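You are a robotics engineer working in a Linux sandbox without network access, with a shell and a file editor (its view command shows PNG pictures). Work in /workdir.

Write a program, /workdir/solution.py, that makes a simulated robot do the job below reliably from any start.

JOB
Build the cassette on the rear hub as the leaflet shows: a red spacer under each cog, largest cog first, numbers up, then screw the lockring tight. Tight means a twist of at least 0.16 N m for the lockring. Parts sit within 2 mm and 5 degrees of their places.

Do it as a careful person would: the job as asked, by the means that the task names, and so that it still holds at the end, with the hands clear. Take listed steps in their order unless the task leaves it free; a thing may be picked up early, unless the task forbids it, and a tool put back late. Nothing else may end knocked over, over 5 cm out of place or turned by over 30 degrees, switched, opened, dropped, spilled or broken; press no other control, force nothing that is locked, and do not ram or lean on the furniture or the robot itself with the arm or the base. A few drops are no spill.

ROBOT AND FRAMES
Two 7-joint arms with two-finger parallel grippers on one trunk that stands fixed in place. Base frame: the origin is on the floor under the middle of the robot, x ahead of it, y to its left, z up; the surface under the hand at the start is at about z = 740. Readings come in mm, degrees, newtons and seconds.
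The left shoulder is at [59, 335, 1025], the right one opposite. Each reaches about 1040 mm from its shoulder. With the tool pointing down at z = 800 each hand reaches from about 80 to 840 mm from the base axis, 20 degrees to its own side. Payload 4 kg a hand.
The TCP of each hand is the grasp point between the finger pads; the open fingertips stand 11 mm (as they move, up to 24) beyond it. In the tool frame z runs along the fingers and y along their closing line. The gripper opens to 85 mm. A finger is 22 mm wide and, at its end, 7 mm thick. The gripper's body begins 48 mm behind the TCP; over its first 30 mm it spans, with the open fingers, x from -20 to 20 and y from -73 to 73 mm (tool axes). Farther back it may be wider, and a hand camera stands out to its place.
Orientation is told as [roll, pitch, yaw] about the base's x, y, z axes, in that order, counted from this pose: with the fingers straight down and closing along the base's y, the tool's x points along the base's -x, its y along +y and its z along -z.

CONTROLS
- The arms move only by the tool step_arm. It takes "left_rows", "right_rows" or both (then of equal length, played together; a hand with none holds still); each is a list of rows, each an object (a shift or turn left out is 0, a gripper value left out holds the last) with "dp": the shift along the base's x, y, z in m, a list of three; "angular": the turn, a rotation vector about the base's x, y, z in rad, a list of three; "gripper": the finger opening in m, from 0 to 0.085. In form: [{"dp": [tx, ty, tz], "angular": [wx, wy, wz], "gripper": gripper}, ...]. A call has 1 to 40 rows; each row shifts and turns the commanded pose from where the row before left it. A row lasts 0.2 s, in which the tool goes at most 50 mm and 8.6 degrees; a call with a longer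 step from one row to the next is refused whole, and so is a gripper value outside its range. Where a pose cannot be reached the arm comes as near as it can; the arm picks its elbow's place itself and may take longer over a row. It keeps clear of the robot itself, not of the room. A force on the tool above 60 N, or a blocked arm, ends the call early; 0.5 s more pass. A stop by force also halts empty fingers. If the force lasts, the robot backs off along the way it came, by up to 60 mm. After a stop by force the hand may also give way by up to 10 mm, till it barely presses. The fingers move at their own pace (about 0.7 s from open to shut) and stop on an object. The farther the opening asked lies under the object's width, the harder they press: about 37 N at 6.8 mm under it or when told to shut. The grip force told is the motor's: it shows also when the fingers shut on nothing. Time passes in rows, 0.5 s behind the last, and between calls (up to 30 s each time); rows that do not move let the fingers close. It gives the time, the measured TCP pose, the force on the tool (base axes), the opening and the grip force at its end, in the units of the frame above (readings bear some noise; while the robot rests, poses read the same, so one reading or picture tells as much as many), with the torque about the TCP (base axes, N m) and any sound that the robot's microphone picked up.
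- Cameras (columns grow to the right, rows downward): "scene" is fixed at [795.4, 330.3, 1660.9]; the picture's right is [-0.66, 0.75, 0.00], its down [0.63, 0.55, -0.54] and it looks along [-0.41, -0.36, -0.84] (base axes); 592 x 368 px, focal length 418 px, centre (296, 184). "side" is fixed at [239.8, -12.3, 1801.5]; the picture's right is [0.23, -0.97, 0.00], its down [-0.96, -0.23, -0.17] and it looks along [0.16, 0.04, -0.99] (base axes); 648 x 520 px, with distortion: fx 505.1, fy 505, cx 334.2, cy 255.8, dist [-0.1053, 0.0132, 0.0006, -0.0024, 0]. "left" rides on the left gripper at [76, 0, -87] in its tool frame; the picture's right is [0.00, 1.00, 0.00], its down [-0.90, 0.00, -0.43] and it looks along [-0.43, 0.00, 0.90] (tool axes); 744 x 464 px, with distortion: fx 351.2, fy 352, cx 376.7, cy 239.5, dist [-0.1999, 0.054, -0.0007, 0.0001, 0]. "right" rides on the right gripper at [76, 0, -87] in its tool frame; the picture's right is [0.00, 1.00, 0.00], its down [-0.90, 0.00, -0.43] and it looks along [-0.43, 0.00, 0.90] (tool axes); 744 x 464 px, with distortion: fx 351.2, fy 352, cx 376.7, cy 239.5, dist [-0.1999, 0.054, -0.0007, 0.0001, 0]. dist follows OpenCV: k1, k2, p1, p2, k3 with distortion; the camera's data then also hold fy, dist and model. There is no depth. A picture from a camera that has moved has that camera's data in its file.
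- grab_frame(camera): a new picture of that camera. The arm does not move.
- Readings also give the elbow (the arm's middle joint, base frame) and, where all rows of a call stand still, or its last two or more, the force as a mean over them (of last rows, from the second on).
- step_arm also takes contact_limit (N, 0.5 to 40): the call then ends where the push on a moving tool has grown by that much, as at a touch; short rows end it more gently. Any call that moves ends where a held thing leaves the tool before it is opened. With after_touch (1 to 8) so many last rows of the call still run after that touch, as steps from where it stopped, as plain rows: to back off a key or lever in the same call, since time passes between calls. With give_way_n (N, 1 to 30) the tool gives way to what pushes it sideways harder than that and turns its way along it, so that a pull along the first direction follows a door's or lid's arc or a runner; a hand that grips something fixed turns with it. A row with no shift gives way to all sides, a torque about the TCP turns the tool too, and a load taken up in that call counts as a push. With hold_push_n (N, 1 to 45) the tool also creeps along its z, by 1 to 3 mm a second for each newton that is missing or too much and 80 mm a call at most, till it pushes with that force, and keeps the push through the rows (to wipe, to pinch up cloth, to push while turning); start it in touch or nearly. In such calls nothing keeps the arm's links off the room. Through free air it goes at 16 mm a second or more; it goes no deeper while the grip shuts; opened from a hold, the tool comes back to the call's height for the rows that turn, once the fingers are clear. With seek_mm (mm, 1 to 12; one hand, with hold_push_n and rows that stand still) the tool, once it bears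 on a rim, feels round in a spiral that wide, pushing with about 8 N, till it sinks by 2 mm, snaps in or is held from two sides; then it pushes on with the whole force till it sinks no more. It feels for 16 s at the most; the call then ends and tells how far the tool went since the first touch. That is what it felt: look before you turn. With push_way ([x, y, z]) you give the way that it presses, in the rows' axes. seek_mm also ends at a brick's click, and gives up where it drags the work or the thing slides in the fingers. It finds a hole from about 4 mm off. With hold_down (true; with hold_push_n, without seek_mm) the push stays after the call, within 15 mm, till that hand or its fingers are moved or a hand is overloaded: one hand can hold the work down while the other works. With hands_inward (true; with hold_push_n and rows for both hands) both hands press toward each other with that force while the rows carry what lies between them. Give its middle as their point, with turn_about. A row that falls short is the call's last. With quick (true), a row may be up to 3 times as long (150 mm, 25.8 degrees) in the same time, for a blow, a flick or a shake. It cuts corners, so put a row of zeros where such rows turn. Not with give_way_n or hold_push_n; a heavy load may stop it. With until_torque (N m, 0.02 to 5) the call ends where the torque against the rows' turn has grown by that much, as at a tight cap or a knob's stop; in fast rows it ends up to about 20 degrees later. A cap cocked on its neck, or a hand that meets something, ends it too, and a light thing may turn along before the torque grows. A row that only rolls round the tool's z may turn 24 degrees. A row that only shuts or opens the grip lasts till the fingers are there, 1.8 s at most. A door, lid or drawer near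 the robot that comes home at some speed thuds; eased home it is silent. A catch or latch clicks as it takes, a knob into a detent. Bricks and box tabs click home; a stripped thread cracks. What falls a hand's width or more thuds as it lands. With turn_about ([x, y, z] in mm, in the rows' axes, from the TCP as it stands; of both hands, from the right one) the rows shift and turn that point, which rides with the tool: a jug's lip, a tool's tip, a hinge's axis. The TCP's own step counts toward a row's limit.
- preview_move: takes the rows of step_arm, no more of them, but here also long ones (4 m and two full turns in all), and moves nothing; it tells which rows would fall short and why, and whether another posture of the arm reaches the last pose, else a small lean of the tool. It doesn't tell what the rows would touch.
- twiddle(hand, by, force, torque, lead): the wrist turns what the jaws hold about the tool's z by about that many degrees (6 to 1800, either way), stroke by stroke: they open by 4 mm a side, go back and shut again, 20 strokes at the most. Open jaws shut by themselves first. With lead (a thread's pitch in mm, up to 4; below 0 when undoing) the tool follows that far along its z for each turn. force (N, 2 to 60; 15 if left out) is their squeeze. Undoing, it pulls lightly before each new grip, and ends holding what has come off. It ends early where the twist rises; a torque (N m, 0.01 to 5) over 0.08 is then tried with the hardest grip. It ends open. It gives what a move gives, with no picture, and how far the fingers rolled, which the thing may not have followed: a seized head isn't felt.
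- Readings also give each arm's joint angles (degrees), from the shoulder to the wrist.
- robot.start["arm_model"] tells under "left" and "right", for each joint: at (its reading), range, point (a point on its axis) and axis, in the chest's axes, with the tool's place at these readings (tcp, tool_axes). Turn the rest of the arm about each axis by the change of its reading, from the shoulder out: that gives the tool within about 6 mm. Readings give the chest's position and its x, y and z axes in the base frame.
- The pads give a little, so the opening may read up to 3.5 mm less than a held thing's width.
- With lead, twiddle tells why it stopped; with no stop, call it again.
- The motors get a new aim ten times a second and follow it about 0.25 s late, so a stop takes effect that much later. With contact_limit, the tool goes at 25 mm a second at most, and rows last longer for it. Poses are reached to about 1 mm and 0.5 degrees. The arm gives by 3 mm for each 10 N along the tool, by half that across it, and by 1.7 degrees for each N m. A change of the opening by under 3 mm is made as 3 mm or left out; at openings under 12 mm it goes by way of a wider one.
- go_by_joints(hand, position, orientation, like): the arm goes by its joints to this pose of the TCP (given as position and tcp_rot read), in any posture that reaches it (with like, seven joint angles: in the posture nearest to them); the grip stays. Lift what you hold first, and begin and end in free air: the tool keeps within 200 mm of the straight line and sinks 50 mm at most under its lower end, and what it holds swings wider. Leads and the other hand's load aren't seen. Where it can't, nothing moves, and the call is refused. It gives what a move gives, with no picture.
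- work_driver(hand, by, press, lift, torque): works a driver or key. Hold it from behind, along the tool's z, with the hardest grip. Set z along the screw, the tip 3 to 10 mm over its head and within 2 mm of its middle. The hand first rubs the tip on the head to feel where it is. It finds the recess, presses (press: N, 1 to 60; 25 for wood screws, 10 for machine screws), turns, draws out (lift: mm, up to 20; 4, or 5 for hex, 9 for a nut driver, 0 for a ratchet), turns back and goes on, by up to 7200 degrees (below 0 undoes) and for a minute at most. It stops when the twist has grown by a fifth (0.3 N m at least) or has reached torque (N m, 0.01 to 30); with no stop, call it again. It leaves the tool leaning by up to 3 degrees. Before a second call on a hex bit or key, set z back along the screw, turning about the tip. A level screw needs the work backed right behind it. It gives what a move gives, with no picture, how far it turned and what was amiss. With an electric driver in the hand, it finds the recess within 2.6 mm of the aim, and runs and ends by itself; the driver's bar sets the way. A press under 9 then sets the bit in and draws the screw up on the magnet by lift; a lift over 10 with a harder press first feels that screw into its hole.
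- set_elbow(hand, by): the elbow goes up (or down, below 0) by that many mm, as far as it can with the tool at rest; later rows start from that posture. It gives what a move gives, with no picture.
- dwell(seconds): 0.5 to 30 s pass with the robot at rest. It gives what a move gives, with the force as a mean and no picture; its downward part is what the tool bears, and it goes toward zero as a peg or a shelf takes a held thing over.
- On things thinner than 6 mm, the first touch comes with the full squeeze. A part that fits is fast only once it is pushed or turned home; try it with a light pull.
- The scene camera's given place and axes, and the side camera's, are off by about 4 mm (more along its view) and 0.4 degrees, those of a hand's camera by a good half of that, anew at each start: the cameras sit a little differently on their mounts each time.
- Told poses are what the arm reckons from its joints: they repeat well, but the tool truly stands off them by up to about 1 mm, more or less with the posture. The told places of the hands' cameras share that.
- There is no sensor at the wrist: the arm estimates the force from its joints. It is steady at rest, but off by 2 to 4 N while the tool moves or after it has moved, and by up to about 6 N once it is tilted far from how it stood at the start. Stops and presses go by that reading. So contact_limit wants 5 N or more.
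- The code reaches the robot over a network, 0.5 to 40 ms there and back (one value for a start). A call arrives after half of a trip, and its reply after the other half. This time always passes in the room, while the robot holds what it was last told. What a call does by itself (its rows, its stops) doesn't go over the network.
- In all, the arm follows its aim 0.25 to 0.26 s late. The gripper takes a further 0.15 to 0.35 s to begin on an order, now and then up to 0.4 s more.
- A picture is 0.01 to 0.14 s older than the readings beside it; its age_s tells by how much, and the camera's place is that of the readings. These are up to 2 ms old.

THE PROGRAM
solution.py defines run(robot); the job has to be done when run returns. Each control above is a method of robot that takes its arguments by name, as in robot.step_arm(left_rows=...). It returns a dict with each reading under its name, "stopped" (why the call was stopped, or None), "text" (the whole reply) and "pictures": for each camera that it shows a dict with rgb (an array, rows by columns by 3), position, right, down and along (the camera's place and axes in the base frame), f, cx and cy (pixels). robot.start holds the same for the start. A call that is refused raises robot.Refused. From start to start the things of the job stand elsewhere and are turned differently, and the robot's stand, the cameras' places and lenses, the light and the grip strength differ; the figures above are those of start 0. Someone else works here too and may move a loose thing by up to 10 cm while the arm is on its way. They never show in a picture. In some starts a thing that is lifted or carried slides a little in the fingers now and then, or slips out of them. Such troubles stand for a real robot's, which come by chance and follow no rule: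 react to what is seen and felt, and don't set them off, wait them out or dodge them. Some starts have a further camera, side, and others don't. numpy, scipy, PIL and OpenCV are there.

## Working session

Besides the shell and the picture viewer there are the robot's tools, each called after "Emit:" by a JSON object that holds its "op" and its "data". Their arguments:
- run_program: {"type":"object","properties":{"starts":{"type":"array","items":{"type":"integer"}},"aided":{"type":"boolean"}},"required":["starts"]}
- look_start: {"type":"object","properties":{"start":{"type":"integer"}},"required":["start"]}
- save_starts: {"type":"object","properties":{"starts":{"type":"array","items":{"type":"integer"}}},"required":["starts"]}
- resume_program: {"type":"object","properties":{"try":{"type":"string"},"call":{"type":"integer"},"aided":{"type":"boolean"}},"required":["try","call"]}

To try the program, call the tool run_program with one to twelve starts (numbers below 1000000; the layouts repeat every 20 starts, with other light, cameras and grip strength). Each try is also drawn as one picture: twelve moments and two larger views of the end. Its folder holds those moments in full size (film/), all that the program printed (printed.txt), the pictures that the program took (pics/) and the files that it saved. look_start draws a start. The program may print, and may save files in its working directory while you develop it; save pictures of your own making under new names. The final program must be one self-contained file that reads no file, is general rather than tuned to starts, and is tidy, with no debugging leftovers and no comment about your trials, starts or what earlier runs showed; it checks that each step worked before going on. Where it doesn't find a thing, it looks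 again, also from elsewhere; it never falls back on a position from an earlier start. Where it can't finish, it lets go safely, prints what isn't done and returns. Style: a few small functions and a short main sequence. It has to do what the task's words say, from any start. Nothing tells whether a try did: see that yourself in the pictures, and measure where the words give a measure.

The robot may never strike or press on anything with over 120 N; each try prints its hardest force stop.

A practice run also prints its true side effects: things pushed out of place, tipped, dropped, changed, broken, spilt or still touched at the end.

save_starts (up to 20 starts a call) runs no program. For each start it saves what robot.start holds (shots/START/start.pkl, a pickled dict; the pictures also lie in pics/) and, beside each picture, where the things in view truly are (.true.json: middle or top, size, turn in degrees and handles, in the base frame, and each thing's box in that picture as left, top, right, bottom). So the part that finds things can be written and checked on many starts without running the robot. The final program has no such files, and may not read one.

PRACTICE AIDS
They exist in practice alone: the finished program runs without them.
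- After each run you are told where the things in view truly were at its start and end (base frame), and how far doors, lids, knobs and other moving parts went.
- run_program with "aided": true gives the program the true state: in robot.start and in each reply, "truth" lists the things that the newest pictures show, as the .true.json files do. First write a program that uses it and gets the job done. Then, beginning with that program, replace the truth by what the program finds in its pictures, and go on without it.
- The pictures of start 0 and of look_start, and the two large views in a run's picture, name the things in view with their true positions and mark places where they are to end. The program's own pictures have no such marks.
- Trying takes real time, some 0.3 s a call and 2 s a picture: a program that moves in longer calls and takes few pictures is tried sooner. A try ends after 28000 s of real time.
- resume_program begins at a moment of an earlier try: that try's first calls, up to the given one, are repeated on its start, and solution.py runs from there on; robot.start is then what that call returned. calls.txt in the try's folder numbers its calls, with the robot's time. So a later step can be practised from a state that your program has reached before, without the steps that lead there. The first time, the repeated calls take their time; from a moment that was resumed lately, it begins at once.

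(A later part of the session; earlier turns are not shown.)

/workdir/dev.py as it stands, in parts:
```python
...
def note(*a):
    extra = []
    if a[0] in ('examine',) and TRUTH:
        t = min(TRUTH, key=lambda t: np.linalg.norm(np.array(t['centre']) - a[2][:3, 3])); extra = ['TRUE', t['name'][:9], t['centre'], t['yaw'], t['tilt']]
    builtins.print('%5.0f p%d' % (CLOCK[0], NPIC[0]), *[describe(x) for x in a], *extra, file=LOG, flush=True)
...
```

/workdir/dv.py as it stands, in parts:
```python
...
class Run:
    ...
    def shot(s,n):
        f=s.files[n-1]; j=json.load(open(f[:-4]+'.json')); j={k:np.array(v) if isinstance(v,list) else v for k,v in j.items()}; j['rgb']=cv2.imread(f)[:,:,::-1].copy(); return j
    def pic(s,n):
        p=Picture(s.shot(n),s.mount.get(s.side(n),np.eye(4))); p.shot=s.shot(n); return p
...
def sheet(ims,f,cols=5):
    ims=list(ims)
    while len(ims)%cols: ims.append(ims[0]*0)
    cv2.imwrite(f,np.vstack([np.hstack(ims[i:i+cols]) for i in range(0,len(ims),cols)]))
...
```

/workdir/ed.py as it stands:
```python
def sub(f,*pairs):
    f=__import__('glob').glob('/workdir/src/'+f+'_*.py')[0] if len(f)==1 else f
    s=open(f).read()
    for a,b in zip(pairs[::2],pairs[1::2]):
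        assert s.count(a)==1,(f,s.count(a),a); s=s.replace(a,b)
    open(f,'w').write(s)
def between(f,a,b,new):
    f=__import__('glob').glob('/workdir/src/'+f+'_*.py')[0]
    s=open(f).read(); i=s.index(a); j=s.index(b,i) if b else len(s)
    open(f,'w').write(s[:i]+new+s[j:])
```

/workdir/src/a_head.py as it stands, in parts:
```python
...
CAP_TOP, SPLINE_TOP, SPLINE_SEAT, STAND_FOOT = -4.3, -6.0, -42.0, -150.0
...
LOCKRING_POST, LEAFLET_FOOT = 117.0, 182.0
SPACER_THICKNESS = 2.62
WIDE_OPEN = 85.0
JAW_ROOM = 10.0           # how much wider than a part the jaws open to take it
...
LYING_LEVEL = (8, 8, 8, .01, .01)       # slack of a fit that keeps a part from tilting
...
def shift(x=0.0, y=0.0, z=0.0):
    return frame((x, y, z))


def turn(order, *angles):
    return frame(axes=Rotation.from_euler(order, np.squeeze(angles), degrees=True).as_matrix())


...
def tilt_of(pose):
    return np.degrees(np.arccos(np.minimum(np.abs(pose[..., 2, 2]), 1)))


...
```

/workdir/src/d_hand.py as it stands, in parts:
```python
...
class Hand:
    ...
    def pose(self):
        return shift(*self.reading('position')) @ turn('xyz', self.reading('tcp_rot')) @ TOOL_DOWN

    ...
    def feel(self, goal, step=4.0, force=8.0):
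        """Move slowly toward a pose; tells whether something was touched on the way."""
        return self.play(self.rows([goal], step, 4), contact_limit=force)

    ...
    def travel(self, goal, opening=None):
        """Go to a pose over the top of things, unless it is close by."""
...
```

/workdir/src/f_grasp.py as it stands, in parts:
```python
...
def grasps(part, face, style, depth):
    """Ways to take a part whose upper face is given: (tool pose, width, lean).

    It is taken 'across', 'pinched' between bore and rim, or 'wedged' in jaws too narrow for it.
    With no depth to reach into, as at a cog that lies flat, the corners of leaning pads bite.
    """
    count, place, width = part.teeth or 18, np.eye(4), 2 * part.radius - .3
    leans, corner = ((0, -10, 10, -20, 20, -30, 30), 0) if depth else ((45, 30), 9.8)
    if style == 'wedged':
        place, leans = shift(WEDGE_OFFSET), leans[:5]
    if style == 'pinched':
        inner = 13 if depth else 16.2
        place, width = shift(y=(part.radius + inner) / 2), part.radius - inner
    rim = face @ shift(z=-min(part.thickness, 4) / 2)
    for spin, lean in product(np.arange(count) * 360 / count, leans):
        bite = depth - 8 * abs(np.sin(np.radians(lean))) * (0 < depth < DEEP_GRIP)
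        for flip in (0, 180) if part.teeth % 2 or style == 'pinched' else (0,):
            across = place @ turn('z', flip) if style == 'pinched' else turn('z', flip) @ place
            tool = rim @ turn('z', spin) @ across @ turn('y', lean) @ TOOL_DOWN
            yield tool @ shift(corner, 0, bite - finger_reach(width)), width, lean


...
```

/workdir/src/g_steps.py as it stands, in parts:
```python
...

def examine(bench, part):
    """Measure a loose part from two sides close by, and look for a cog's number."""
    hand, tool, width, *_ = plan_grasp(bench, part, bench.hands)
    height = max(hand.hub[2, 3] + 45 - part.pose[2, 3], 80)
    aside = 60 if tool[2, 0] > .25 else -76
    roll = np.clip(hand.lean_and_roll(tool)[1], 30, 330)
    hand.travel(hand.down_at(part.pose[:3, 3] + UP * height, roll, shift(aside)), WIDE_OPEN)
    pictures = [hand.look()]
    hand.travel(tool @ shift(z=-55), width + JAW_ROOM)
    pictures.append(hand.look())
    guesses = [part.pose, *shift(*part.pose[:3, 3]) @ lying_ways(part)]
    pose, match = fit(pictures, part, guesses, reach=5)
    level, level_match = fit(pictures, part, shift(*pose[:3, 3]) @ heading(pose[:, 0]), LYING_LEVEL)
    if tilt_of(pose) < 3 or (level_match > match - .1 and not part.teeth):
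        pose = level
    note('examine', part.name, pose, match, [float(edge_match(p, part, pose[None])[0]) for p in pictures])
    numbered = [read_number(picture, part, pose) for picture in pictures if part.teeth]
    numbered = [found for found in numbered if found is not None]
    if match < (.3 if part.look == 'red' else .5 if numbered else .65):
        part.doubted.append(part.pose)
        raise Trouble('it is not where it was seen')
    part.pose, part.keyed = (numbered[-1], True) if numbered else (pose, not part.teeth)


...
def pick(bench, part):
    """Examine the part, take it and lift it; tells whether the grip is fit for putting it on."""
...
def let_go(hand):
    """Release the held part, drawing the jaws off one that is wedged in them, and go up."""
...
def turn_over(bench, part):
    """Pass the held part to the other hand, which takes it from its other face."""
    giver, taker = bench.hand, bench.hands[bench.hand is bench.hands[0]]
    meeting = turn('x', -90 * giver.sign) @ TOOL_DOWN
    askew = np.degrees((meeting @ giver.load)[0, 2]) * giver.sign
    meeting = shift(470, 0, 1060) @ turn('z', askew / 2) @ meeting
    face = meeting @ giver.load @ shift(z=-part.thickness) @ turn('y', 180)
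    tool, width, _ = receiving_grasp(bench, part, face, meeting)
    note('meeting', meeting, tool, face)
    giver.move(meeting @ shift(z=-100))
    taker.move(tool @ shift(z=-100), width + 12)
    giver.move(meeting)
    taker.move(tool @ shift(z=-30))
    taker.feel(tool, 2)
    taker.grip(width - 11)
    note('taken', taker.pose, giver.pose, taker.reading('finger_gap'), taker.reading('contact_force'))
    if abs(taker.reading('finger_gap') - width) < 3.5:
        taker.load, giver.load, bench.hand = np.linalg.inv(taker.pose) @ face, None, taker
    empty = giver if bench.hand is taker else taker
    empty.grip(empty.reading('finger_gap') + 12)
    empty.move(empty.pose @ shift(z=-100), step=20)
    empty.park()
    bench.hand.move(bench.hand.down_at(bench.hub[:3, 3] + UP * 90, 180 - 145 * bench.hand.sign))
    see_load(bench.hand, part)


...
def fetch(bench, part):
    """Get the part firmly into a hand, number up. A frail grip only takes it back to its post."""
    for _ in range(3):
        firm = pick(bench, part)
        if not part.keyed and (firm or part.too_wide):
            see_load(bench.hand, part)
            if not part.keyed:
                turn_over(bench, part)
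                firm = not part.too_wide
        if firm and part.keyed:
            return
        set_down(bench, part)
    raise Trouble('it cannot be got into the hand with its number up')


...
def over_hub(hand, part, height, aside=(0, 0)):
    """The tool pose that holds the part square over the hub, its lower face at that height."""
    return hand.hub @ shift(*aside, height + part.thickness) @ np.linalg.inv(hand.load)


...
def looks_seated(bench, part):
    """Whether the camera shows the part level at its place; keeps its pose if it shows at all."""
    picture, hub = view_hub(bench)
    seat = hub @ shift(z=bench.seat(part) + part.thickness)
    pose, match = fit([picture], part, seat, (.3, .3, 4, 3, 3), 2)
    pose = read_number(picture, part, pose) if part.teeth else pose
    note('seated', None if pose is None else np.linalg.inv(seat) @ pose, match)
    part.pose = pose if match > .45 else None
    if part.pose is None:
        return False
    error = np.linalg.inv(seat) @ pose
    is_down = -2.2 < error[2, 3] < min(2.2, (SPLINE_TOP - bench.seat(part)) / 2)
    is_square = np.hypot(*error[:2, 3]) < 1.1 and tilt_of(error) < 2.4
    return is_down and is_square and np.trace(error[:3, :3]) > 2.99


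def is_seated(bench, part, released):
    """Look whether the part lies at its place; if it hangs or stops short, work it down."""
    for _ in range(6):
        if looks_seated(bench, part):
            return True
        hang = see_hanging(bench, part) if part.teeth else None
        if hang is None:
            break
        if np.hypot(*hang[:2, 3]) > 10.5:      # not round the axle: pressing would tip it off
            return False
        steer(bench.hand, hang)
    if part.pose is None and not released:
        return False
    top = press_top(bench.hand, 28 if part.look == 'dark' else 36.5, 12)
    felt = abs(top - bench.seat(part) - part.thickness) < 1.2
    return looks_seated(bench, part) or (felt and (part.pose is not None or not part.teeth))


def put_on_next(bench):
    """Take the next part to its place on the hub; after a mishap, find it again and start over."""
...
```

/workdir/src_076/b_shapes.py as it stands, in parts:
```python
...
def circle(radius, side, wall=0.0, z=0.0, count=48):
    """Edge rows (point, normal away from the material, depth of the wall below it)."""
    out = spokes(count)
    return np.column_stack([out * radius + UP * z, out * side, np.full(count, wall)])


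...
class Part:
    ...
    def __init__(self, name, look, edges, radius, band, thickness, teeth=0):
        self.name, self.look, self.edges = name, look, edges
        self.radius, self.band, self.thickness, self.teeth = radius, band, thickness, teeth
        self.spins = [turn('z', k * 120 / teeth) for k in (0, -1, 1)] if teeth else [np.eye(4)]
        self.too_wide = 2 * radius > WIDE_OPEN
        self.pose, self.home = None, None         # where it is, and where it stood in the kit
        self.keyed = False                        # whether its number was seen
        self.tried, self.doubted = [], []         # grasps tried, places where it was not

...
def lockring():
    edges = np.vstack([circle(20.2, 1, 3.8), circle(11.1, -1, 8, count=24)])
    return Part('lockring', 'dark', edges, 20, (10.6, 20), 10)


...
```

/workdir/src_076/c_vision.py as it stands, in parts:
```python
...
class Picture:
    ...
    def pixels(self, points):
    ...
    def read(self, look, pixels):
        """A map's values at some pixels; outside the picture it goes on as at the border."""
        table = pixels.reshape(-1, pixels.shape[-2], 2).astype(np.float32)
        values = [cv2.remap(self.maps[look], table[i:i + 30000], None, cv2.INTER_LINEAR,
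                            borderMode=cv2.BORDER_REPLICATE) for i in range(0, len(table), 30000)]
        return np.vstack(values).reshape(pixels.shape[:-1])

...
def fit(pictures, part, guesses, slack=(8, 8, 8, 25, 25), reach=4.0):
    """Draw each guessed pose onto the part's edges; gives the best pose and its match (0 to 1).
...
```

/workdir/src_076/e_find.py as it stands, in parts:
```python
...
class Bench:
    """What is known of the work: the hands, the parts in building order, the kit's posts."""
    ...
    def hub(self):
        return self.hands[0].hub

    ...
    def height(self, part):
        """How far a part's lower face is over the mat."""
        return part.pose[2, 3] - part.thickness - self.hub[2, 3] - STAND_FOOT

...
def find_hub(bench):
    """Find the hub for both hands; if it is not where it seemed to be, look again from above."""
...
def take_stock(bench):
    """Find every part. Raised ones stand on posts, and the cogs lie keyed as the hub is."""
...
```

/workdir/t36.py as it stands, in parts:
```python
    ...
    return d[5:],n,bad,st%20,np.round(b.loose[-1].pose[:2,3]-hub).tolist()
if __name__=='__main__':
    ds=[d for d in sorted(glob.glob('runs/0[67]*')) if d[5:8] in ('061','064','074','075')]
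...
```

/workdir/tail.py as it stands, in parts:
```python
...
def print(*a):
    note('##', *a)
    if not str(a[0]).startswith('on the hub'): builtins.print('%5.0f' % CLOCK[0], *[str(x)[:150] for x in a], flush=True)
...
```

```bash
cd /workdir; cat > e.py <<'E'
from ed import *
sub('g',"part.pose = pose if match > .45 else None","part.pose = pose if match > .38 else None",
"""    if part.pose is None and not released:
        return False
""","""    if not released if part.pose is None else tilt_of(part.pose) > 12:      # better taken again
        return False
""",
"(felt and (part.pose is not None or not part.teeth))","(felt and part.pose is not None)")
E
python e.py; cat > t38.py <<'E'
exec(open('dv.py').read())
from multiprocessing import Pool
cv2.setNumThreads(1)
def job(d):
    try: R=Run(d)
    except Exception as e: return []
    out=[]; part=lockring()
    for l in R.log:
        if 'examine lockring' not in l: continue
        n=int(l.split()[1][1:]); pos=np.array(json.loads(l[l.index('['):l.index(']')+1]))
        if pos[2]>800: continue
        pics=[R.pic(n-1),R.pic(n)]
        up,mu=fit(pics,part,shift(*pos),LYING_LEVEL)
        dn,md=fit(pics,part,shift(*up[:3,3])@shift(z=-3.8)@turn('x',180),LYING_LEVEL)
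        out.append((d,n,round(up[2,3],1),round(float(mu),2),round(dn[2,3],1),round(float(md),2)))
    return out
if __name__=='__main__':
    ds=[d[5:] for d in sorted(glob.glob('runs/06[0148]*')+glob.glob('runs/07[467]*'))]
    with Pool(2) as P: r=sum(P.map(job,ds),[])
    r.sort(key=lambda x:x[3]-x[5])
    print(len(r))
    for x in r[:24]: print(*x, round(x[5]-x[3],2))
    print(np.percentile([x[2] for x in r if '077_start310' not in x[0]],[0,2,10,50,100]))
E
OMP_NUM_THREADS=1 OPENBLAS_NUM_THREADS=1 timeout 500 python t38.py
```

```text
81
077_start310 131 748.6 0.76 744.7 0.96 0.2
077_start310 143 749.1 0.65 745.0 0.84 0.19
077_start310 155 749.1 0.65 745.0 0.84 0.19
077_start310 167 748.6 0.63 744.4 0.82 0.19
077_start310 137 748.7 0.66 744.6 0.84 0.18
077_start310 149 749.0 0.64 744.9 0.82 0.18
077_start310 179 749.2 0.64 745.0 0.82 0.18
077_start310 173 749.0 0.66 744.9 0.83 0.17
077_start310 161 749.2 0.61 744.9 0.76 0.15
077_start301 101 749.3 0.77 745.6 0.86 0.09
077_start310 119 748.7 0.63 744.9 0.7 0.07
077_start310 125 748.4 0.67 744.6 0.74 0.07
068_start2882 89 755.0 0.78 748.5 0.79 0.01
060_start403 84 752.4 0.83 747.7 0.83 0.0
076_start4147 96 754.4 0.82 750.1 0.81 -0.01
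076_start4231 88 754.1 0.82 749.5 0.81 -0.01
061_start416 94 752.3 0.85 747.8 0.84 -0.01
068_start2904 89 755.0 0.83 750.8 0.82 -0.01
074_start3126 98 753.2 0.83 748.8 0.82 -0.01
077_start314 121 755.8 0.83 751.7 0.81 -0.02
074_start3063 86 754.3 0.9 749.5 0.88 -0.02
068_start2859 95 755.9 0.82 751.6 0.79 -0.03
074_start3042 86 753.6 0.83 746.7 0.8 -0.03
068_start2796 127 756.0 0.88 751.8 0.85 -0.03
[749.3  752.34 753.36 755.   759.4 ]
```

```bash
cd /workdir; grep -E "lockring|19T cog" runs/077_start301/log.txt | grep -v number | cut -c1-130; grep -A14 "lockring: DROPPED" runs/077_start301/log.txt | cut -c1-110; python - <<'E'
exec(open('dv.py').read())
R=Run('077_start301'); ims=[]
for n in (13,14,15,100,101,102,103,105):
    p=R.pic(n); w=np.array([657,54,752]) if n<102 else np.array([575,50,890]); c=p.pixels(w); h=45*p.focal[0]/np.linalg.norm(w-p.pose[:3,3]); s=160/h
    im=cv2.warpAffine((255*(p.shot['rgb']/255)**.6).astype(np.uint8)[:,:,::-1].copy(),np.array([[s,0,160-c[0]*s],[0,s,160-c[1]*s]]),(320,320),flags=cv2.INTER_CUBIC)
    cv2.putText(im,'p%d'%n,(5,20),0,.7,(0,255,255),2); ims.append(im)
sheet(ims,'v/a.png',4)
E
```

```text
  103 p15 found lockring [656.2, 54.1, 756.7]/[0.4, 0.3, -0.1] 0.89
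  213 p31 examine 19T cog [683.9, 140.0, 762.9]/[0.0, 0.0, -0.1] 0.98 [0.9600134491920471, 0.9900000095367432] TRUE nineteen- [685
  222 p31 ## 19T cog: it slipped out of the fingers
  241 p35 found 19T cog [697.1, 158.0, 759.4]/[-15.4, 12.1, 1.3] 0.77
  250 p37 examine 19T cog [697.7, 158.3, 759.0]/[-15.3, 12.0, 1.3] 0.99 [0.9880764484405518, 0.9992594718933105] TRUE nineteen- [6
  284 p40 ## on the hub: 19T cog
  702 p97 examine lockring [657.4, 53.4, 754.0]/[-0.0, 0.0, 0.2] 0.93 [0.9065960645675659, 0.9519992470741272] TRUE cassette  [575
  715 p97 ## lockring: DROPPED at [25.  1. 62.]
  722 p99 found lockring [677.0, 98.6, 750.4]/[1.3, -0.0, -0.3] 0.76
  728 p101 examine lockring [677.7, 98.5, 749.3]/[0.0, -0.0, -0.5] 0.77 [0.8253061175346375, 0.7244523763656616] TRUE cassette  [5
  769 p105 ## on the hub: lockring
  769 p105 ## The cassette is built and the lockring is tight.
  715 p97 ## lockring: DROPPED at [25.  1. 62.]
  721 p98 cap [574.3, 49.9, 890.6]/[-0.0, 0.0, -0.1] 1.0
  721 p98 seated [0.2, -0.2, -0.3]/[-2.2, 8.2, -0.2] 0.28
  722 p99 found lockring [677.0, 98.6, 750.4]/[1.3, -0.0, -0.3] 0.76
  722 p99 plan left [677.0, 98.3, 767.3]/[0.6, -1.1, 59.7] width 39.7 firm True cost 5.04
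  728 p101 examine lockring [677.7, 98.5, 749.3]/[0.0, -0.0, -0.5] 0.77 [0.8253061175346375, 0.724452376365661
  728 p101 plan left [677.7, 98.5, 766.7]/[-0.0, -0.0, 59.5] width 39.7 firm True cost 4.93
  736 p101 picked [677.9, 98.5, 767.0]/[0.0, -0.1, 59.5] 40.0 [-1.1, -0.2, 3.0]
  742 p102 load [0.7, 2.1, -0.8]/[-3.5, 2.1, -0.0] 0.7
  742 p102 cap [574.5, 50.0, 890.6]/[-0.0, -0.0, -0.1] 0.8
  745 p103 load [0.9, 0.8, -0.9]/[-0.1, 0.3, 0.0] 0.75
  745 p103 cap [574.8, 50.0, 890.6]/[-0.0, 0.0, -0.1] 0.97
  751 p103 aim [-0.1, -0.0, 5.2]/[0.0, -0.3, -0.2]
  753 p103 down 4.34 [-0.3, 0.3, -0.3]/[-0.1, 0.3, 0.4]
  759 p104 cap [574.5, 50.0, 890.6]/[-0.0, 0.0, -0.1] 0.88
```

View /workdir/v/a.png

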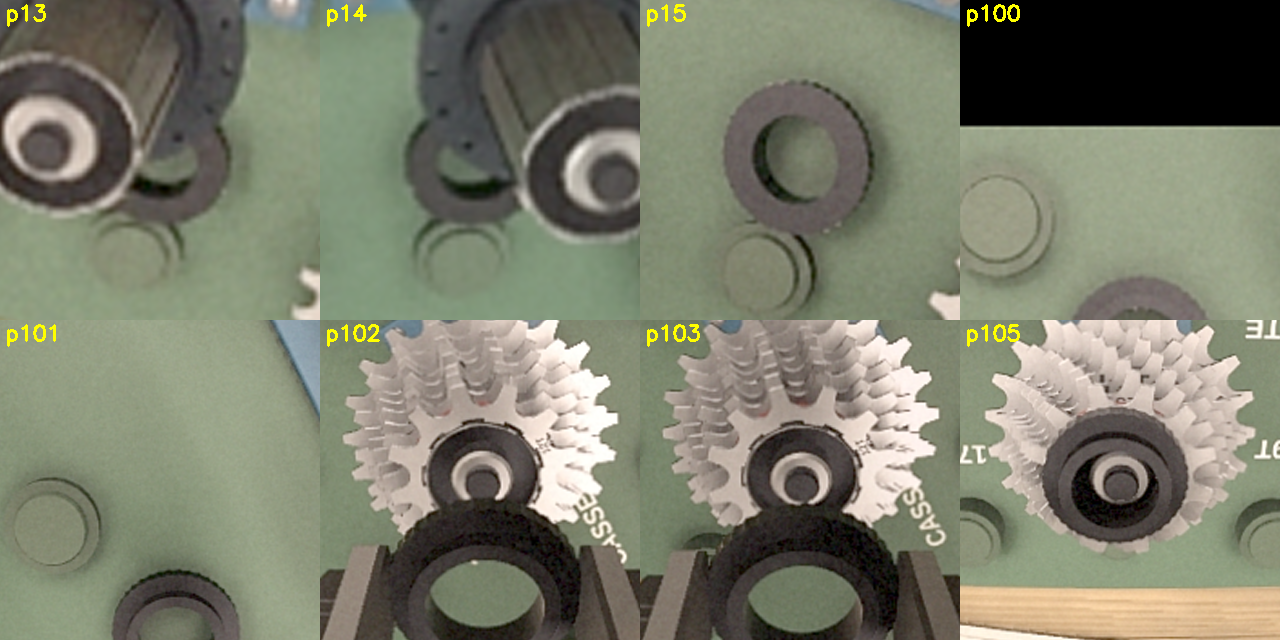

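```bash
cd /workdir; cat > e.py <<'E'
from ed import *
sub('b',"        self.spins = [","        self.rim = min(thickness, LOCKRING_FLANGE)       # thickness where the jaws take it\n        self.spins = [",
"        self.keyed = False                        # whether its number was seen","        self.face_up = False                      # whether it was seen to lie the right way up",
"circle(20.2, 1, 3.8)","circle(20.2, 1, LOCKRING_FLANGE)")
sub('a',"SPACER_THICKNESS = 2.62\n","SPACER_THICKNESS, LOCKRING_FLANGE = 2.62, 3.8\n")
sub('f',"rim = face @ shift(z=-min(part.thickness, 4) / 2)","rim = face @ shift(z=-part.rim / 2)")
s=open('src/g_steps.py').read().replace('part.keyed','part.face_up'); open('src/g_steps.py','w').write(s)
sub('g',"def examine(bench, part):",'''def is_thread_up(bench, pictures, part):
    """Whether the lockring lies upside down: its flange is low, and it matches better so."""
    over = part.pose @ shift(z=-part.rim) @ turn('x', 180)
    upright, inverted = (fit(pictures, part, pose, LYING_LEVEL)[1] for pose in (part.pose, over))
    note('thread', bench.height(part), upright, inverted)
    return bench.height(part) < -2 and inverted > upright + .03


def examine(bench, part):''',
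"    part.pose, part.face_up = (numbered[-1], True) if numbered else (pose, not part.teeth)\n",
"""    part.pose, part.face_up = (numbered[-1], True) if numbered else (pose, not part.teeth)
    if part.look == 'dark':
        part.face_up = not is_thread_up(bench, pictures, part)
""",
"shift(z=-part.thickness) @ turn('y', 180)","shift(z=-part.rim) @ turn('y', 180)",
"        taker.load, giver.load, bench.hand = np.linalg.inv(taker.pose) @ face, None, taker\n",
"        taker.load, giver.load, bench.hand = np.linalg.inv(taker.pose) @ face, None, taker\n        part.face_up = not part.teeth      # a cog has yet to show its number\n",
'"""Get the part firmly into a hand, number up.','"""Get the part firmly into a hand, face up.',
"it cannot be got into the hand with its number up","it cannot be got into the hand the right way up")
E
python e.py; grep -n "keyed" src/*.py; cat > xflip.py <<'E'

import random
_slide_on = slide_on; DONE = set()
def slide_on(bench, part):
    if part.look != 'red' or part.name in DONE: return _slide_on(bench, part)
    DONE.add(part.name); rnd = random.Random(str(bench.robot.start['left_position']) + part.name); a = rnd.uniform(0, 6.28); r = rnd.uniform(1.2, 4.5)
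    bench.hand.feel(over_hub(bench.hand, part, SPLINE_TOP + 5, (r * np.cos(a), r * np.sin(a))), 2, 6); print(part.name, 'LEFT %.1f off' % r)
def _run(robot):
    bench = Bench(robot); find_hub(bench); take_stock(bench)
    try:
        for _ in range(5): put_on_next(bench)
        part = bench.loose.pop(); bench.loose.insert(0, part)
        pick(bench, part); turn_over(bench, part); hand = bench.hand
        rnd = random.Random(str(bench.robot.start['left_position'])); spot = bench.hub[:3, 3] + [rnd.uniform(-10, 20), hand.sign * rnd.uniform(85, 105), STAND_FOOT + 9]
        tool = shift(*spot - (hand.pose @ hand.load)[:3, 3]) @ hand.pose
        hand.travel(shift(z=25) @ tool); hand.feel(tool, 2, 5); let_go(hand); part.pose = None; print('FLIPPED')
        put_on_next(bench); print('done')
    except Trouble as t: print('Stopped', t)
E
./build.sh "dev.py xflip.py"
```

```text
src/e_find.py:204:    """Find every part. Raised ones stand on posts, and the cogs lie keyed as the hub is."""
src/e_find.py:215:    cogs, keyed = [part for part in bench.loose if part.teeth], []
src/e_find.py:218:        keyed += [pose[:2, 0] for pose in poses if pose is not None]
src/e_find.py:219:        if len(keyed) >= 5:
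src/e_find.py:221:                hand.hub = shift(*hand.hub[:3, 3]) @ heading(np.median(keyed, axis=0))
src/e_find.py:222:            note('stock', bench.hub, len(keyed))
1312 solution.py
```

Emit:
{"op": "run_program", "data": {"starts": [300,302,303,305,306,308,311,313], "aided": true}}

```text
start 300: the program ran to its end; ended at 517 s after 308 calls; force stops 0; side effects: none; picture: runs/078_start300/film.png
truly, at the start (base frame, mm): cassette spacer middle [374.0, 207.0, 755.0], turned -90.0 degrees; twenty-one-tooth cog middle [570.0, 186.0, 761.0], turned -90.0 degrees; cassette spacer middle [374.0, 138.0, 755.0], turned -90.0 degrees; nineteen-tooth cog middle [635.0, 90.0, 761.0], turned -90.0 degrees; cassette spacer middle [374.0, 69.0, 755.0], turned -90.0 degrees; seventeen-tooth cog middle [635.0, -88.0, 761.0], turned -90.0 degrees; cassette spacer middle [374.0, 0.0, 755.0], turned -90.0 degrees; sixteen-tooth cog middle [568.0, -190.0, 761.0], turned -90.0 degrees; cassette spacer middle [374.0, -69.0, 755.0], turned -90.0 degrees; fifteen-tooth cog middle [458.0, 198.0, 761.0], turned -90.0 degrees; cassette spacer middle [374.0, -138.0, 755.0], turned -90.0 degrees; fourteen-tooth cog middle [462.0, 103.0, 761.0], turned -90.0 degrees; cassette spacer middle [374.0, -207.0, 755.0], turned -90.0 degrees; thirteen-tooth cog middle [462.0, -103.0, 761.0], turned -90.0 degrees; cassette spacer middle [442.0, 0.0, 755.0], turned -90.0 degrees; twelve-tooth cog middle [458.0, -198.0, 761.0], turned -90.0 degrees
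truly, at the end (base frame, mm): cassette spacer middle [374.0, 207.0, 755.0], turned -90.0 degrees; twenty-one-tooth cog middle [525.0, 0.0, 856.0], turned -91.0 degrees; cassette spacer middle [374.0, 138.0, 755.0], turned -90.0 degrees; nineteen-tooth cog middle [635.0, 90.0, 761.0], turned -90.0 degrees; cassette spacer middle [374.0, 69.0, 755.0], turned -90.0 degrees; seventeen-tooth cog middle [635.0, -88.0, 761.0], turned -90.0 degrees; cassette spacer middle [374.0, 0.0, 755.0], turned -90.0 degrees; sixteen-tooth cog middle [568.0, -190.0, 761.0], turned -90.0 degrees; cassette spacer middle [374.0, -69.0, 755.0], turned -90.0 degrees; fifteen-tooth cog middle [458.0, 198.0, 761.0], turned -90.0 degrees; cassette spacer middle [374.0, -138.0, 755.0], turned -90.0 degrees; fourteen-tooth cog middle [462.0, 103.0, 761.0], turned -90.0 degrees; cassette spacer middle [523.0, -16.0, 876.0], turned -8.0 degrees; thirteen-tooth cog middle [462.0, -103.0, 761.0], turned -90.0 degrees; cassette spacer middle [525.0, 0.0, 853.0], turned -83.0 degrees; twelve-tooth cog middle [458.0, -198.0, 761.0], turned -90.0 degrees
  110 spacer 1 LEFT 2.4 off
  270 spacer 2 LEFT 3.5 off
  325 spacer 2: the grasp missed
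  345 spacer 2: it is not where it was seen
  412 spacer 2: it is not where it was seen
  517 Stopped not found: spacer 2
sim 517 s, real 612 s, 73 pictures {'step_arm': 443, 'grab_frame': 107, 'go_by_joints': 25, 'preview_move': 4}

start 302: the program ran to its end; ended at 531 s after 335 calls; force stops 0; side effects: none; picture: runs/078_start302/film.png
truly, at the start (base frame, mm): cassette spacer middle [474.0, 257.0, 755.0], turned -90.0 degrees; twenty-one-tooth cog middle [670.0, 236.0, 761.0], turned -90.0 degrees; cassette spacer middle [474.0, 188.0, 755.0], turned -90.0 degrees; nineteen-tooth cog middle [735.0, 140.0, 761.0], turned -90.0 degrees; cassette spacer middle [474.0, 119.0, 755.0], turned -90.0 degrees; seventeen-tooth cog middle [735.0, -38.0, 761.0], turned -90.0 degrees; cassette spacer middle [474.0, 50.0, 755.0], turned -90.0 degrees; sixteen-tooth cog middle [668.0, -140.0, 761.0], turned -90.0 degrees; cassette spacer middle [474.0, -19.0, 755.0], turned -90.0 degrees; fifteen-tooth cog middle [558.0, 248.0, 761.0], turned -90.0 degrees; cassette spacer middle [474.0, -88.0, 755.0], turned -90.0 degrees; fourteen-tooth cog middle [562.0, 153.0, 761.0], turned -90.0 degrees; cassette spacer middle [474.0, -157.0, 755.0], turned -90.0 degrees; thirteen-tooth cog middle [562.0, -53.0, 761.0], turned -90.0 degrees; cassette spacer middle [541.0, 51.0, 755.0], turned -91.0 degrees; twelve-tooth cog middle [558.0, -148.0, 761.0], turned -90.0 degrees
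truly, at the end (base frame, mm): cassette spacer middle [474.0, 257.0, 755.0], turned -90.0 degrees; twenty-one-tooth cog middle [625.0, 50.0, 856.0], turned -90.0 degrees; cassette spacer middle [474.0, 188.0, 755.0], turned -90.0 degrees; nineteen-tooth cog middle [735.0, 140.0, 761.0], turned -90.0 degrees; cassette spacer middle [474.0, 119.0, 755.0], turned -90.0 degrees; seventeen-tooth cog middle [735.0, -38.0, 761.0], turned -90.0 degrees; cassette spacer middle [474.0, 50.0, 755.0], turned -90.0 degrees; sixteen-tooth cog middle [668.0, -140.0, 761.0], turned -90.0 degrees; cassette spacer middle [474.0, -19.0, 755.0], turned -90.0 degrees; fifteen-tooth cog middle [558.0, 248.0, 761.0], turned -90.0 degrees; cassette spacer middle [474.0, -88.0, 755.0], turned -90.0 degrees; fourteen-tooth cog middle [562.0, 153.0, 761.0], turned -90.0 degrees; cassette spacer middle [621.0, 69.0, 877.0], turned 2.0 degrees; thirteen-tooth cog middle [562.0, -53.0, 761.0], turned -90.0 degrees; cassette spacer middle [625.0, 50.0, 853.0], turned -102.0 degrees; twelve-tooth cog middle [558.0, -148.0, 761.0], turned -90.0 degrees
   97 spacer 1 LEFT 3.2 off
  324 spacer 2 LEFT 4.1 off
  391 spacer 2: it is not where it was seen
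  441 spacer 2: it is not where it was seen
  531 Stopped not found: spacer 2
sim 531 s, real 667 s, 81 pictures {'step_arm': 487, 'go_by_joints': 16, 'grab_frame': 114, 'preview_move': 12}

start 303: the program ran to its end; ended at 438 s after 289 calls; force stops 1, the hardest at 71 N; side effects: lockring is still touched; cog is still touched; cog spacer does not stay where it was left; picture: runs/078_start303/film.png
truly, at the start (base frame, mm): cassette spacer middle [324.0, 157.0, 755.0], turned -90.0 degrees; twenty-one-tooth cog middle [520.0, 136.0, 761.0], turned -90.0 degrees; cassette spacer middle [324.0, 88.0, 755.0], turned -90.0 degrees; nineteen-tooth cog middle [585.0, 40.0, 761.0], turned -90.0 degrees; cassette spacer middle [324.0, 19.0, 755.0], turned -90.0 degrees; seventeen-tooth cog middle [585.0, -138.0, 761.0], turned -90.0 degrees; cassette spacer middle [324.0, -50.0, 755.0], turned -90.0 degrees; sixteen-tooth cog middle [518.0, -240.0, 761.0], turned -90.0 degrees; cassette spacer middle [324.0, -119.0, 755.0], turned -90.0 degrees; fifteen-tooth cog middle [408.0, 148.0, 761.0], turned -90.0 degrees; cassette spacer middle [324.0, -188.0, 755.0], turned -90.0 degrees; fourteen-tooth cog middle [412.0, 53.0, 761.0], turned -90.0 degrees; cassette spacer middle [324.0, -257.0, 755.0], turned -90.0 degrees; thirteen-tooth cog middle [412.0, -153.0, 761.0], turned -90.0 degrees; cassette spacer middle [392.0, -50.0, 755.0], turned -90.0 degrees; twelve-tooth cog middle [408.0, -248.0, 761.0], turned -89.0 degrees
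truly, at the end (base frame, mm): cassette spacer middle [475.0, -50.0, 868.0], turned -86.0 degrees; twenty-one-tooth cog middle [475.0, -50.0, 860.0], turned -90.0 degrees; cassette spacer middle [324.0, 88.0, 755.0], turned -90.0 degrees; nineteen-tooth cog middle [475.0, -50.0, 865.0], turned -90.0 degrees; cassette spacer middle [324.0, 19.0, 755.0], turned -90.0 degrees; seventeen-tooth cog middle [585.0, -138.0, 761.0], turned -90.0 degrees; cassette spacer middle [324.0, -50.0, 755.0], turned -90.0 degrees; sixteen-tooth cog middle [518.0, -240.0, 761.0], turned -90.0 degrees; cassette spacer middle [324.0, -119.0, 755.0], turned -90.0 degrees; fifteen-tooth cog middle [408.0, 148.0, 761.0], turned -90.0 degrees; cassette spacer middle [324.0, -188.0, 755.0], turned -90.0 degrees; fourteen-tooth cog middle [412.0, 53.0, 761.0], turned -90.0 degrees; cassette spacer middle [475.0, -50.0, 863.0], turned -84.0 degrees; thirteen-tooth cog middle [412.0, -153.0, 761.0], turned -90.0 degrees; cassette spacer middle [475.0, -50.0, 856.0], turned -85.0 degrees; twelve-tooth cog middle [408.0, -248.0, 761.0], turned -89.0 degrees
  111 spacer 1 LEFT 1.4 off
  196 spacer 2 LEFT 3.9 off
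  308 spacer 3 LEFT 2.6 off
  438 Stopped stopped in row 2 (right hand): the force on the tool passed its limit at 71 N (the readings are from after the stop); the commanded pose is now the me
sim 438 s, real 580 s, 53 pictures {'step_arm': 459, 'go_by_joints': 11, 'grab_frame': 73, 'preview_move': 5}

start 305: the program ran to its end; ended at 727 s after 447 calls; force stops 0; side effects: none; picture: runs/078_start305/film.png
truly, at the start (base frame, mm): cassette spacer middle [424.0, 257.0, 755.0], turned -90.0 degrees; twenty-one-tooth cog middle [620.0, 236.0, 761.0], turned -90.0 degrees; cassette spacer middle [424.0, 188.0, 755.0], turned -90.0 degrees; nineteen-tooth cog middle [685.0, 140.0, 761.0], turned -90.0 degrees; cassette spacer middle [424.0, 119.0, 755.0], turned -90.0 degrees; seventeen-tooth cog middle [685.0, -38.0, 761.0], turned -90.0 degrees; cassette spacer middle [424.0, 50.0, 755.0], turned -90.0 degrees; sixteen-tooth cog middle [618.0, -140.0, 761.0], turned -90.0 degrees; cassette spacer middle [424.0, -19.0, 755.0], turned -90.0 degrees; fifteen-tooth cog middle [508.0, 248.0, 761.0], turned -90.0 degrees; cassette spacer middle [424.0, -88.0, 755.0], turned -90.0 degrees; fourteen-tooth cog middle [512.0, 153.0, 761.0], turned -90.0 degrees; cassette spacer middle [424.0, -157.0, 755.0], turned -90.0 degrees; thirteen-tooth cog middle [512.0, -53.0, 761.0], turned -90.0 degrees; cassette spacer middle [492.0, 50.0, 755.0], turned -90.0 degrees; twelve-tooth cog middle [508.0, -148.0, 761.0], turned -90.0 degrees
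truly, at the end (base frame, mm): cassette spacer middle [581.0, 32.0, 882.0], turned 180.0 degrees; twenty-one-tooth cog middle [575.0, 50.0, 856.0], turned -90.0 degrees; cassette spacer middle [424.0, 188.0, 755.0], turned -90.0 degrees; nineteen-tooth cog middle [575.0, 51.0, 860.0], turned -90.0 degrees; cassette spacer middle [424.0, 119.0, 755.0], turned -90.0 degrees; seventeen-tooth cog middle [685.0, -38.0, 761.0], turned -90.0 degrees; cassette spacer middle [424.0, 50.0, 755.0], turned -90.0 degrees; sixteen-tooth cog middle [618.0, -140.0, 761.0], turned -90.0 degrees; cassette spacer middle [424.0, -19.0, 755.0], turned -90.0 degrees; fifteen-tooth cog middle [508.0, 248.0, 761.0], turned -90.0 degrees; cassette spacer middle [424.0, -88.0, 755.0], turned -90.0 degrees; fourteen-tooth cog middle [512.0, 153.0, 761.0], turned -90.0 degrees; cassette spacer middle [575.0, 50.0, 858.0], turned -175.0 degrees; thirteen-tooth cog middle [512.0, -53.0, 761.0], turned -90.0 degrees; cassette spacer middle [575.0, 50.0, 853.0], turned -82.0 degrees; twelve-tooth cog middle [508.0, -148.0, 761.0], turned -90.0 degrees
   98 spacer 1 LEFT 4.3 off
  137 spacer 1: it slipped out of the fingers
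  159 spacer 1: it slipped out of the fingers
  284 spacer 2 LEFT 3.7 off
  368 spacer 2: it is not seen in the fingers
  493 spacer 3 LEFT 3.5 off
  556 spacer 3: it is not where it was seen
  623 spacer 3: it is not where it was seen
  727 Stopped not found: spacer 3
sim 727 s, real 934 s, 99 pictures {'step_arm': 710, 'grab_frame': 141, 'go_by_joints': 24, 'preview_move': 17}

start 306: the program ran to its end; ended at 535 s after 330 calls; force stops 0; side effects: none; picture: runs/078_start306/film.png
truly, at the start (base frame, mm): cassette spacer middle [274.0, 257.0, 755.0], turned -90.0 degrees; twenty-one-tooth cog middle [470.0, 236.0, 761.0], turned -90.0 degrees; cassette spacer middle [274.0, 188.0, 755.0], turned -90.0 degrees; nineteen-tooth cog middle [535.0, 140.0, 761.0], turned -90.0 degrees; cassette spacer middle [274.0, 119.0, 755.0], turned -90.0 degrees; seventeen-tooth cog middle [535.0, -38.0, 761.0], turned -90.0 degrees; cassette spacer middle [274.0, 50.0, 755.0], turned -90.0 degrees; sixteen-tooth cog middle [468.0, -140.0, 761.0], turned -90.0 degrees; cassette spacer middle [274.0, -19.0, 755.0], turned -90.0 degrees; fifteen-tooth cog middle [358.0, 248.0, 761.0], turned -90.0 degrees; cassette spacer middle [274.0, -88.0, 755.0], turned -90.0 degrees; fourteen-tooth cog middle [362.0, 153.0, 761.0], turned -90.0 degrees; cassette spacer middle [274.0, -157.0, 755.0], turned -90.0 degrees; thirteen-tooth cog middle [362.0, -53.0, 761.0], turned -90.0 degrees; cassette spacer middle [342.0, 50.0, 755.0], turned -90.0 degrees; twelve-tooth cog middle [358.0, -148.0, 761.0], turned -90.0 degrees
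truly, at the end (base frame, mm): cassette spacer middle [274.0, 257.0, 755.0], turned -90.0 degrees; twenty-one-tooth cog middle [425.0, 50.0, 856.0], turned -89.0 degrees; cassette spacer middle [274.0, 188.0, 755.0], turned -90.0 degrees; nineteen-tooth cog middle [535.0, 140.0, 761.0], turned -90.0 degrees; cassette spacer middle [274.0, 119.0, 755.0], turned -90.0 degrees; seventeen-tooth cog middle [535.0, -38.0, 761.0], turned -90.0 degrees; cassette spacer middle [274.0, 50.0, 755.0], turned -90.0 degrees; sixteen-tooth cog middle [468.0, -140.0, 761.0], turned -90.0 degrees; cassette spacer middle [274.0, -19.0, 755.0], turned -90.0 degrees; fifteen-tooth cog middle [358.0, 248.0, 761.0], turned -90.0 degrees; cassette spacer middle [274.0, -88.0, 755.0], turned -90.0 degrees; fourteen-tooth cog middle [362.0, 153.0, 761.0], turned -90.0 degrees; cassette spacer middle [410.0, 71.0, 877.0], turned 171.0 degrees; thirteen-tooth cog middle [362.0, -53.0, 761.0], turned -90.0 degrees; cassette spacer middle [425.0, 50.0, 853.0], turned -24.0 degrees; twelve-tooth cog middle [358.0, -148.0, 761.0], turned -90.0 degrees
  100 spacer 1 LEFT 3.9 off
  184 spacer 1: the grasp missed
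  292 spacer 2 LEFT 3.2 off
  357 spacer 2: it is not where it was seen
  405 spacer 2: it is not where it was seen
  454 spacer 2: it is not where it was seen
  534 Stopped not found: spacer 2
sim 534 s, real 671 s, 85 pictures {'step_arm': 484, 'go_by_joints': 16, 'grab_frame': 119, 'preview_move': 13}

start 308: the program ran to its end; ended at 603 s after 395 calls; force stops 0; side effects: none; picture: runs/078_start308/film.png
truly, at the start (base frame, mm): cassette spacer middle [324.0, 257.0, 755.0], turned -90.0 degrees; twenty-one-tooth cog middle [520.0, 236.0, 761.0], turned -90.0 degrees; cassette spacer middle [324.0, 188.0, 755.0], turned -90.0 degrees; nineteen-tooth cog middle [585.0, 140.0, 761.0], turned -90.0 degrees; cassette spacer middle [324.0, 119.0, 755.0], turned -90.0 degrees; seventeen-tooth cog middle [585.0, -38.0, 761.0], turned -90.0 degrees; cassette spacer middle [324.0, 50.0, 755.0], turned -90.0 degrees; sixteen-tooth cog middle [518.0, -140.0, 761.0], turned -90.0 degrees; cassette spacer middle [324.0, -19.0, 755.0], turned -90.0 degrees; fifteen-tooth cog middle [408.0, 248.0, 761.0], turned -90.0 degrees; cassette spacer middle [324.0, -88.0, 755.0], turned -90.0 degrees; fourteen-tooth cog middle [412.0, 153.0, 761.0], turned -90.0 degrees; cassette spacer middle [324.0, -157.0, 755.0], turned -90.0 degrees; thirteen-tooth cog middle [412.0, -53.0, 761.0], turned -90.0 degrees; cassette spacer middle [392.0, 50.0, 755.0], turned -90.0 degrees; twelve-tooth cog middle [408.0, -148.0, 761.0], turned -90.0 degrees
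truly, at the end (base frame, mm): cassette spacer middle [474.0, 14.0, 881.0], turned 166.0 degrees; twenty-one-tooth cog middle [475.0, 50.0, 856.0], turned -90.0 degrees; cassette spacer middle [324.0, 188.0, 755.0], turned -90.0 degrees; nineteen-tooth cog middle [475.0, 50.0, 860.0], turned -90.0 degrees; cassette spacer middle [324.0, 119.0, 755.0], turned -90.0 degrees; seventeen-tooth cog middle [585.0, -38.0, 761.0], turned -90.0 degrees; cassette spacer middle [324.0, 50.0, 755.0], turned -90.0 degrees; sixteen-tooth cog middle [518.0, -140.0, 761.0], turned -90.0 degrees; cassette spacer middle [324.0, -19.0, 755.0], turned -90.0 degrees; fifteen-tooth cog middle [408.0, 248.0, 761.0], turned -90.0 degrees; cassette spacer middle [324.0, -88.0, 755.0], turned -90.0 degrees; fourteen-tooth cog middle [412.0, 153.0, 761.0], turned -90.0 degrees; cassette spacer middle [475.0, 50.0, 858.0], turned -85.0 degrees; thirteen-tooth cog middle [412.0, -53.0, 761.0], turned -90.0 degrees; cassette spacer middle [475.0, 50.0, 853.0], turned -89.0 degrees; twelve-tooth cog middle [408.0, -148.0, 761.0], turned -90.0 degrees
  101 spacer 1 LEFT 1.2 off
  229 spacer 2 LEFT 2.7 off
  344 spacer 3 LEFT 2.3 off
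  405 spacer 3: it is not where it was seen
  475 spacer 3: the grasp missed
  506 spacer 3: it is not where it was seen
  522 spacer 3: it is not where it was seen
  603 Stopped not found: spacer 3
sim 603 s, real 779 s, 92 pictures {'step_arm': 574, 'go_by_joints': 19, 'grab_frame': 134, 'preview_move': 14}

start 311: the program ran to its end; ended at 695 s after 392 calls; force stops 0; side effects: none; picture: runs/078_start311/film.png
truly, at the start (base frame, mm): cassette spacer middle [274.0, 107.0, 755.0], turned -90.0 degrees; twenty-one-tooth cog middle [470.0, 86.0, 761.0], turned -90.0 degrees; cassette spacer middle [274.0, 38.0, 755.0], turned -90.0 degrees; nineteen-tooth cog middle [535.0, -10.0, 761.0], turned -90.0 degrees; cassette spacer middle [274.0, -31.0, 755.0], turned -90.0 degrees; seventeen-tooth cog middle [535.0, -188.0, 761.0], turned -90.0 degrees; cassette spacer middle [274.0, -100.0, 755.0], turned -90.0 degrees; sixteen-tooth cog middle [468.0, -290.0, 761.0], turned -90.0 degrees; cassette spacer middle [274.0, -169.0, 755.0], turned -90.0 degrees; fifteen-tooth cog middle [358.0, 98.0, 761.0], turned -90.0 degrees; cassette spacer middle [274.0, -238.0, 755.0], turned -90.0 degrees; fourteen-tooth cog middle [362.0, 3.0, 761.0], turned -90.0 degrees; cassette spacer middle [274.0, -307.0, 755.0], turned -90.0 degrees; thirteen-tooth cog middle [362.0, -203.0, 761.0], turned -90.0 degrees; cassette spacer middle [342.0, -100.0, 755.0], turned -90.0 degrees; twelve-tooth cog middle [358.0, -298.0, 761.0], turned -90.0 degrees
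truly, at the end (base frame, mm): cassette spacer middle [274.0, 107.0, 755.0], turned -90.0 degrees; twenty-one-tooth cog middle [470.0, 86.0, 761.0], turned -90.0 degrees; cassette spacer middle [274.0, 38.0, 755.0], turned -90.0 degrees; nineteen-tooth cog middle [535.0, -10.0, 761.0], turned -90.0 degrees; cassette spacer middle [274.0, -31.0, 755.0], turned -90.0 degrees; seventeen-tooth cog middle [535.0, -188.0, 761.0], turned -90.0 degrees; cassette spacer middle [274.0, -100.0, 755.0], turned -90.0 degrees; sixteen-tooth cog middle [468.0, -290.0, 761.0], turned -90.0 degrees; cassette spacer middle [274.0, -169.0, 755.0], turned -90.0 degrees; fifteen-tooth cog middle [358.0, 98.0, 761.0], turned -90.0 degrees; cassette spacer middle [274.0, -238.0, 755.0], turned -90.0 degrees; fourteen-tooth cog middle [362.0, 3.0, 761.0], turned -90.0 degrees; cassette spacer middle [274.0, -307.0, 755.0], turned -90.0 degrees; thirteen-tooth cog middle [362.0, -203.0, 761.0], turned -90.0 degrees; cassette spacer middle [483.0, -138.0, 745.0], turned 34.0 degrees; twelve-tooth cog middle [358.0, -298.0, 761.0], turned -90.0 degrees
  118 spacer 1 LEFT 2.4 off
  194 spacer 1: it is not where it was seen
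  296 spacer 1: it is not seen in the fingers
  355 spacer 1: the grasp missed
  392 spacer 1: it slipped out of the fingers
  427 spacer 1: the grasp missed
  470 spacer 1: the grasp missed
  512 spacer 1: the grasp missed
  558 spacer 1: the grasp missed
  602 spacer 1: the grasp missed
  646 spacer 1: it slipped out of the fingers
  690 spacer 1: the grasp missed
  694 Stopped the spacer 1 could not be put on
sim 694 s, real 775 s, 91 pictures {'step_arm': 562, 'go_by_joints': 29, 'grab_frame': 131, 'preview_move': 8}

start 313: the program ran to its end; ended at 527 s after 289 calls; force stops 0; side effects: none; picture: runs/078_start313/film.png
truly, at the start (base frame, mm): cassette spacer middle [474.0, 107.0, 755.0], turned -90.0 degrees; twenty-one-tooth cog middle [670.0, 86.0, 761.0], turned -90.0 degrees; cassette spacer middle [474.0, 38.0, 755.0], turned -90.0 degrees; nineteen-tooth cog middle [735.0, -10.0, 761.0], turned -90.0 degrees; cassette spacer middle [474.0, -31.0, 755.0], turned -90.0 degrees; seventeen-tooth cog middle [735.0, -188.0, 761.0], turned -90.0 degrees; cassette spacer middle [474.0, -100.0, 755.0], turned -90.0 degrees; sixteen-tooth cog middle [668.0, -290.0, 761.0], turned -90.0 degrees; cassette spacer middle [474.0, -169.0, 755.0], turned -90.0 degrees; fifteen-tooth cog middle [558.0, 98.0, 761.0], turned -90.0 degrees; cassette spacer middle [474.0, -238.0, 755.0], turned -90.0 degrees; fourteen-tooth cog middle [562.0, 3.0, 761.0], turned -90.0 degrees; cassette spacer middle [474.0, -307.0, 755.0], turned -90.0 degrees; thirteen-tooth cog middle [562.0, -203.0, 761.0], turned -90.0 degrees; cassette spacer middle [542.0, -100.0, 755.0], turned -90.0 degrees; twelve-tooth cog middle [558.0, -298.0, 761.0],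 turned -90.0 degrees
truly, at the end (base frame, mm): cassette spacer middle [474.0, 107.0, 755.0], turned -90.0 degrees; twenty-one-tooth cog middle [625.0, -99.0, 856.0], turned -90.0 degrees; cassette spacer middle [474.0, 38.0, 755.0], turned -90.0 degrees; nineteen-tooth cog middle [735.0, -10.0, 761.0], turned -90.0 degrees; cassette spacer middle [474.0, -31.0, 755.0], turned -90.0 degrees; seventeen-tooth cog middle [735.0, -188.0, 761.0], turned -90.0 degrees; cassette spacer middle [474.0, -100.0, 755.0], turned -90.0 degrees; sixteen-tooth cog middle [668.0, -290.0, 761.0], turned -90.0 degrees; cassette spacer middle [474.0, -169.0, 755.0], turned -90.0 degrees; fifteen-tooth cog middle [558.0, 98.0, 761.0], turned -90.0 degrees; cassette spacer middle [474.0, -238.0, 755.0], turned -90.0 degrees; fourteen-tooth cog middle [562.0, 3.0, 761.0], turned -90.0 degrees; cassette spacer middle [616.0, -120.0, 877.0], turned 9.0 degrees; thirteen-tooth cog middle [562.0, -203.0, 761.0], turned -90.0 degrees; cassette spacer middle [625.0, -100.0, 853.0], turned 119.0 degrees; twelve-tooth cog middle [558.0, -298.0, 761.0], turned -90.0 degrees
  124 spacer 1 LEFT 3.2 off
  259 spacer 2 LEFT 2.9 off
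  345 spacer 2: it is not where it was seen
  423 spacer 2: it is not where it was seen
  527 Stopped not found: spacer 2
sim 527 s, real 617 s, 68 pictures {'step_arm': 446, 'go_by_joints': 34, 'grab_frame': 101, 'preview_move': 3}
```

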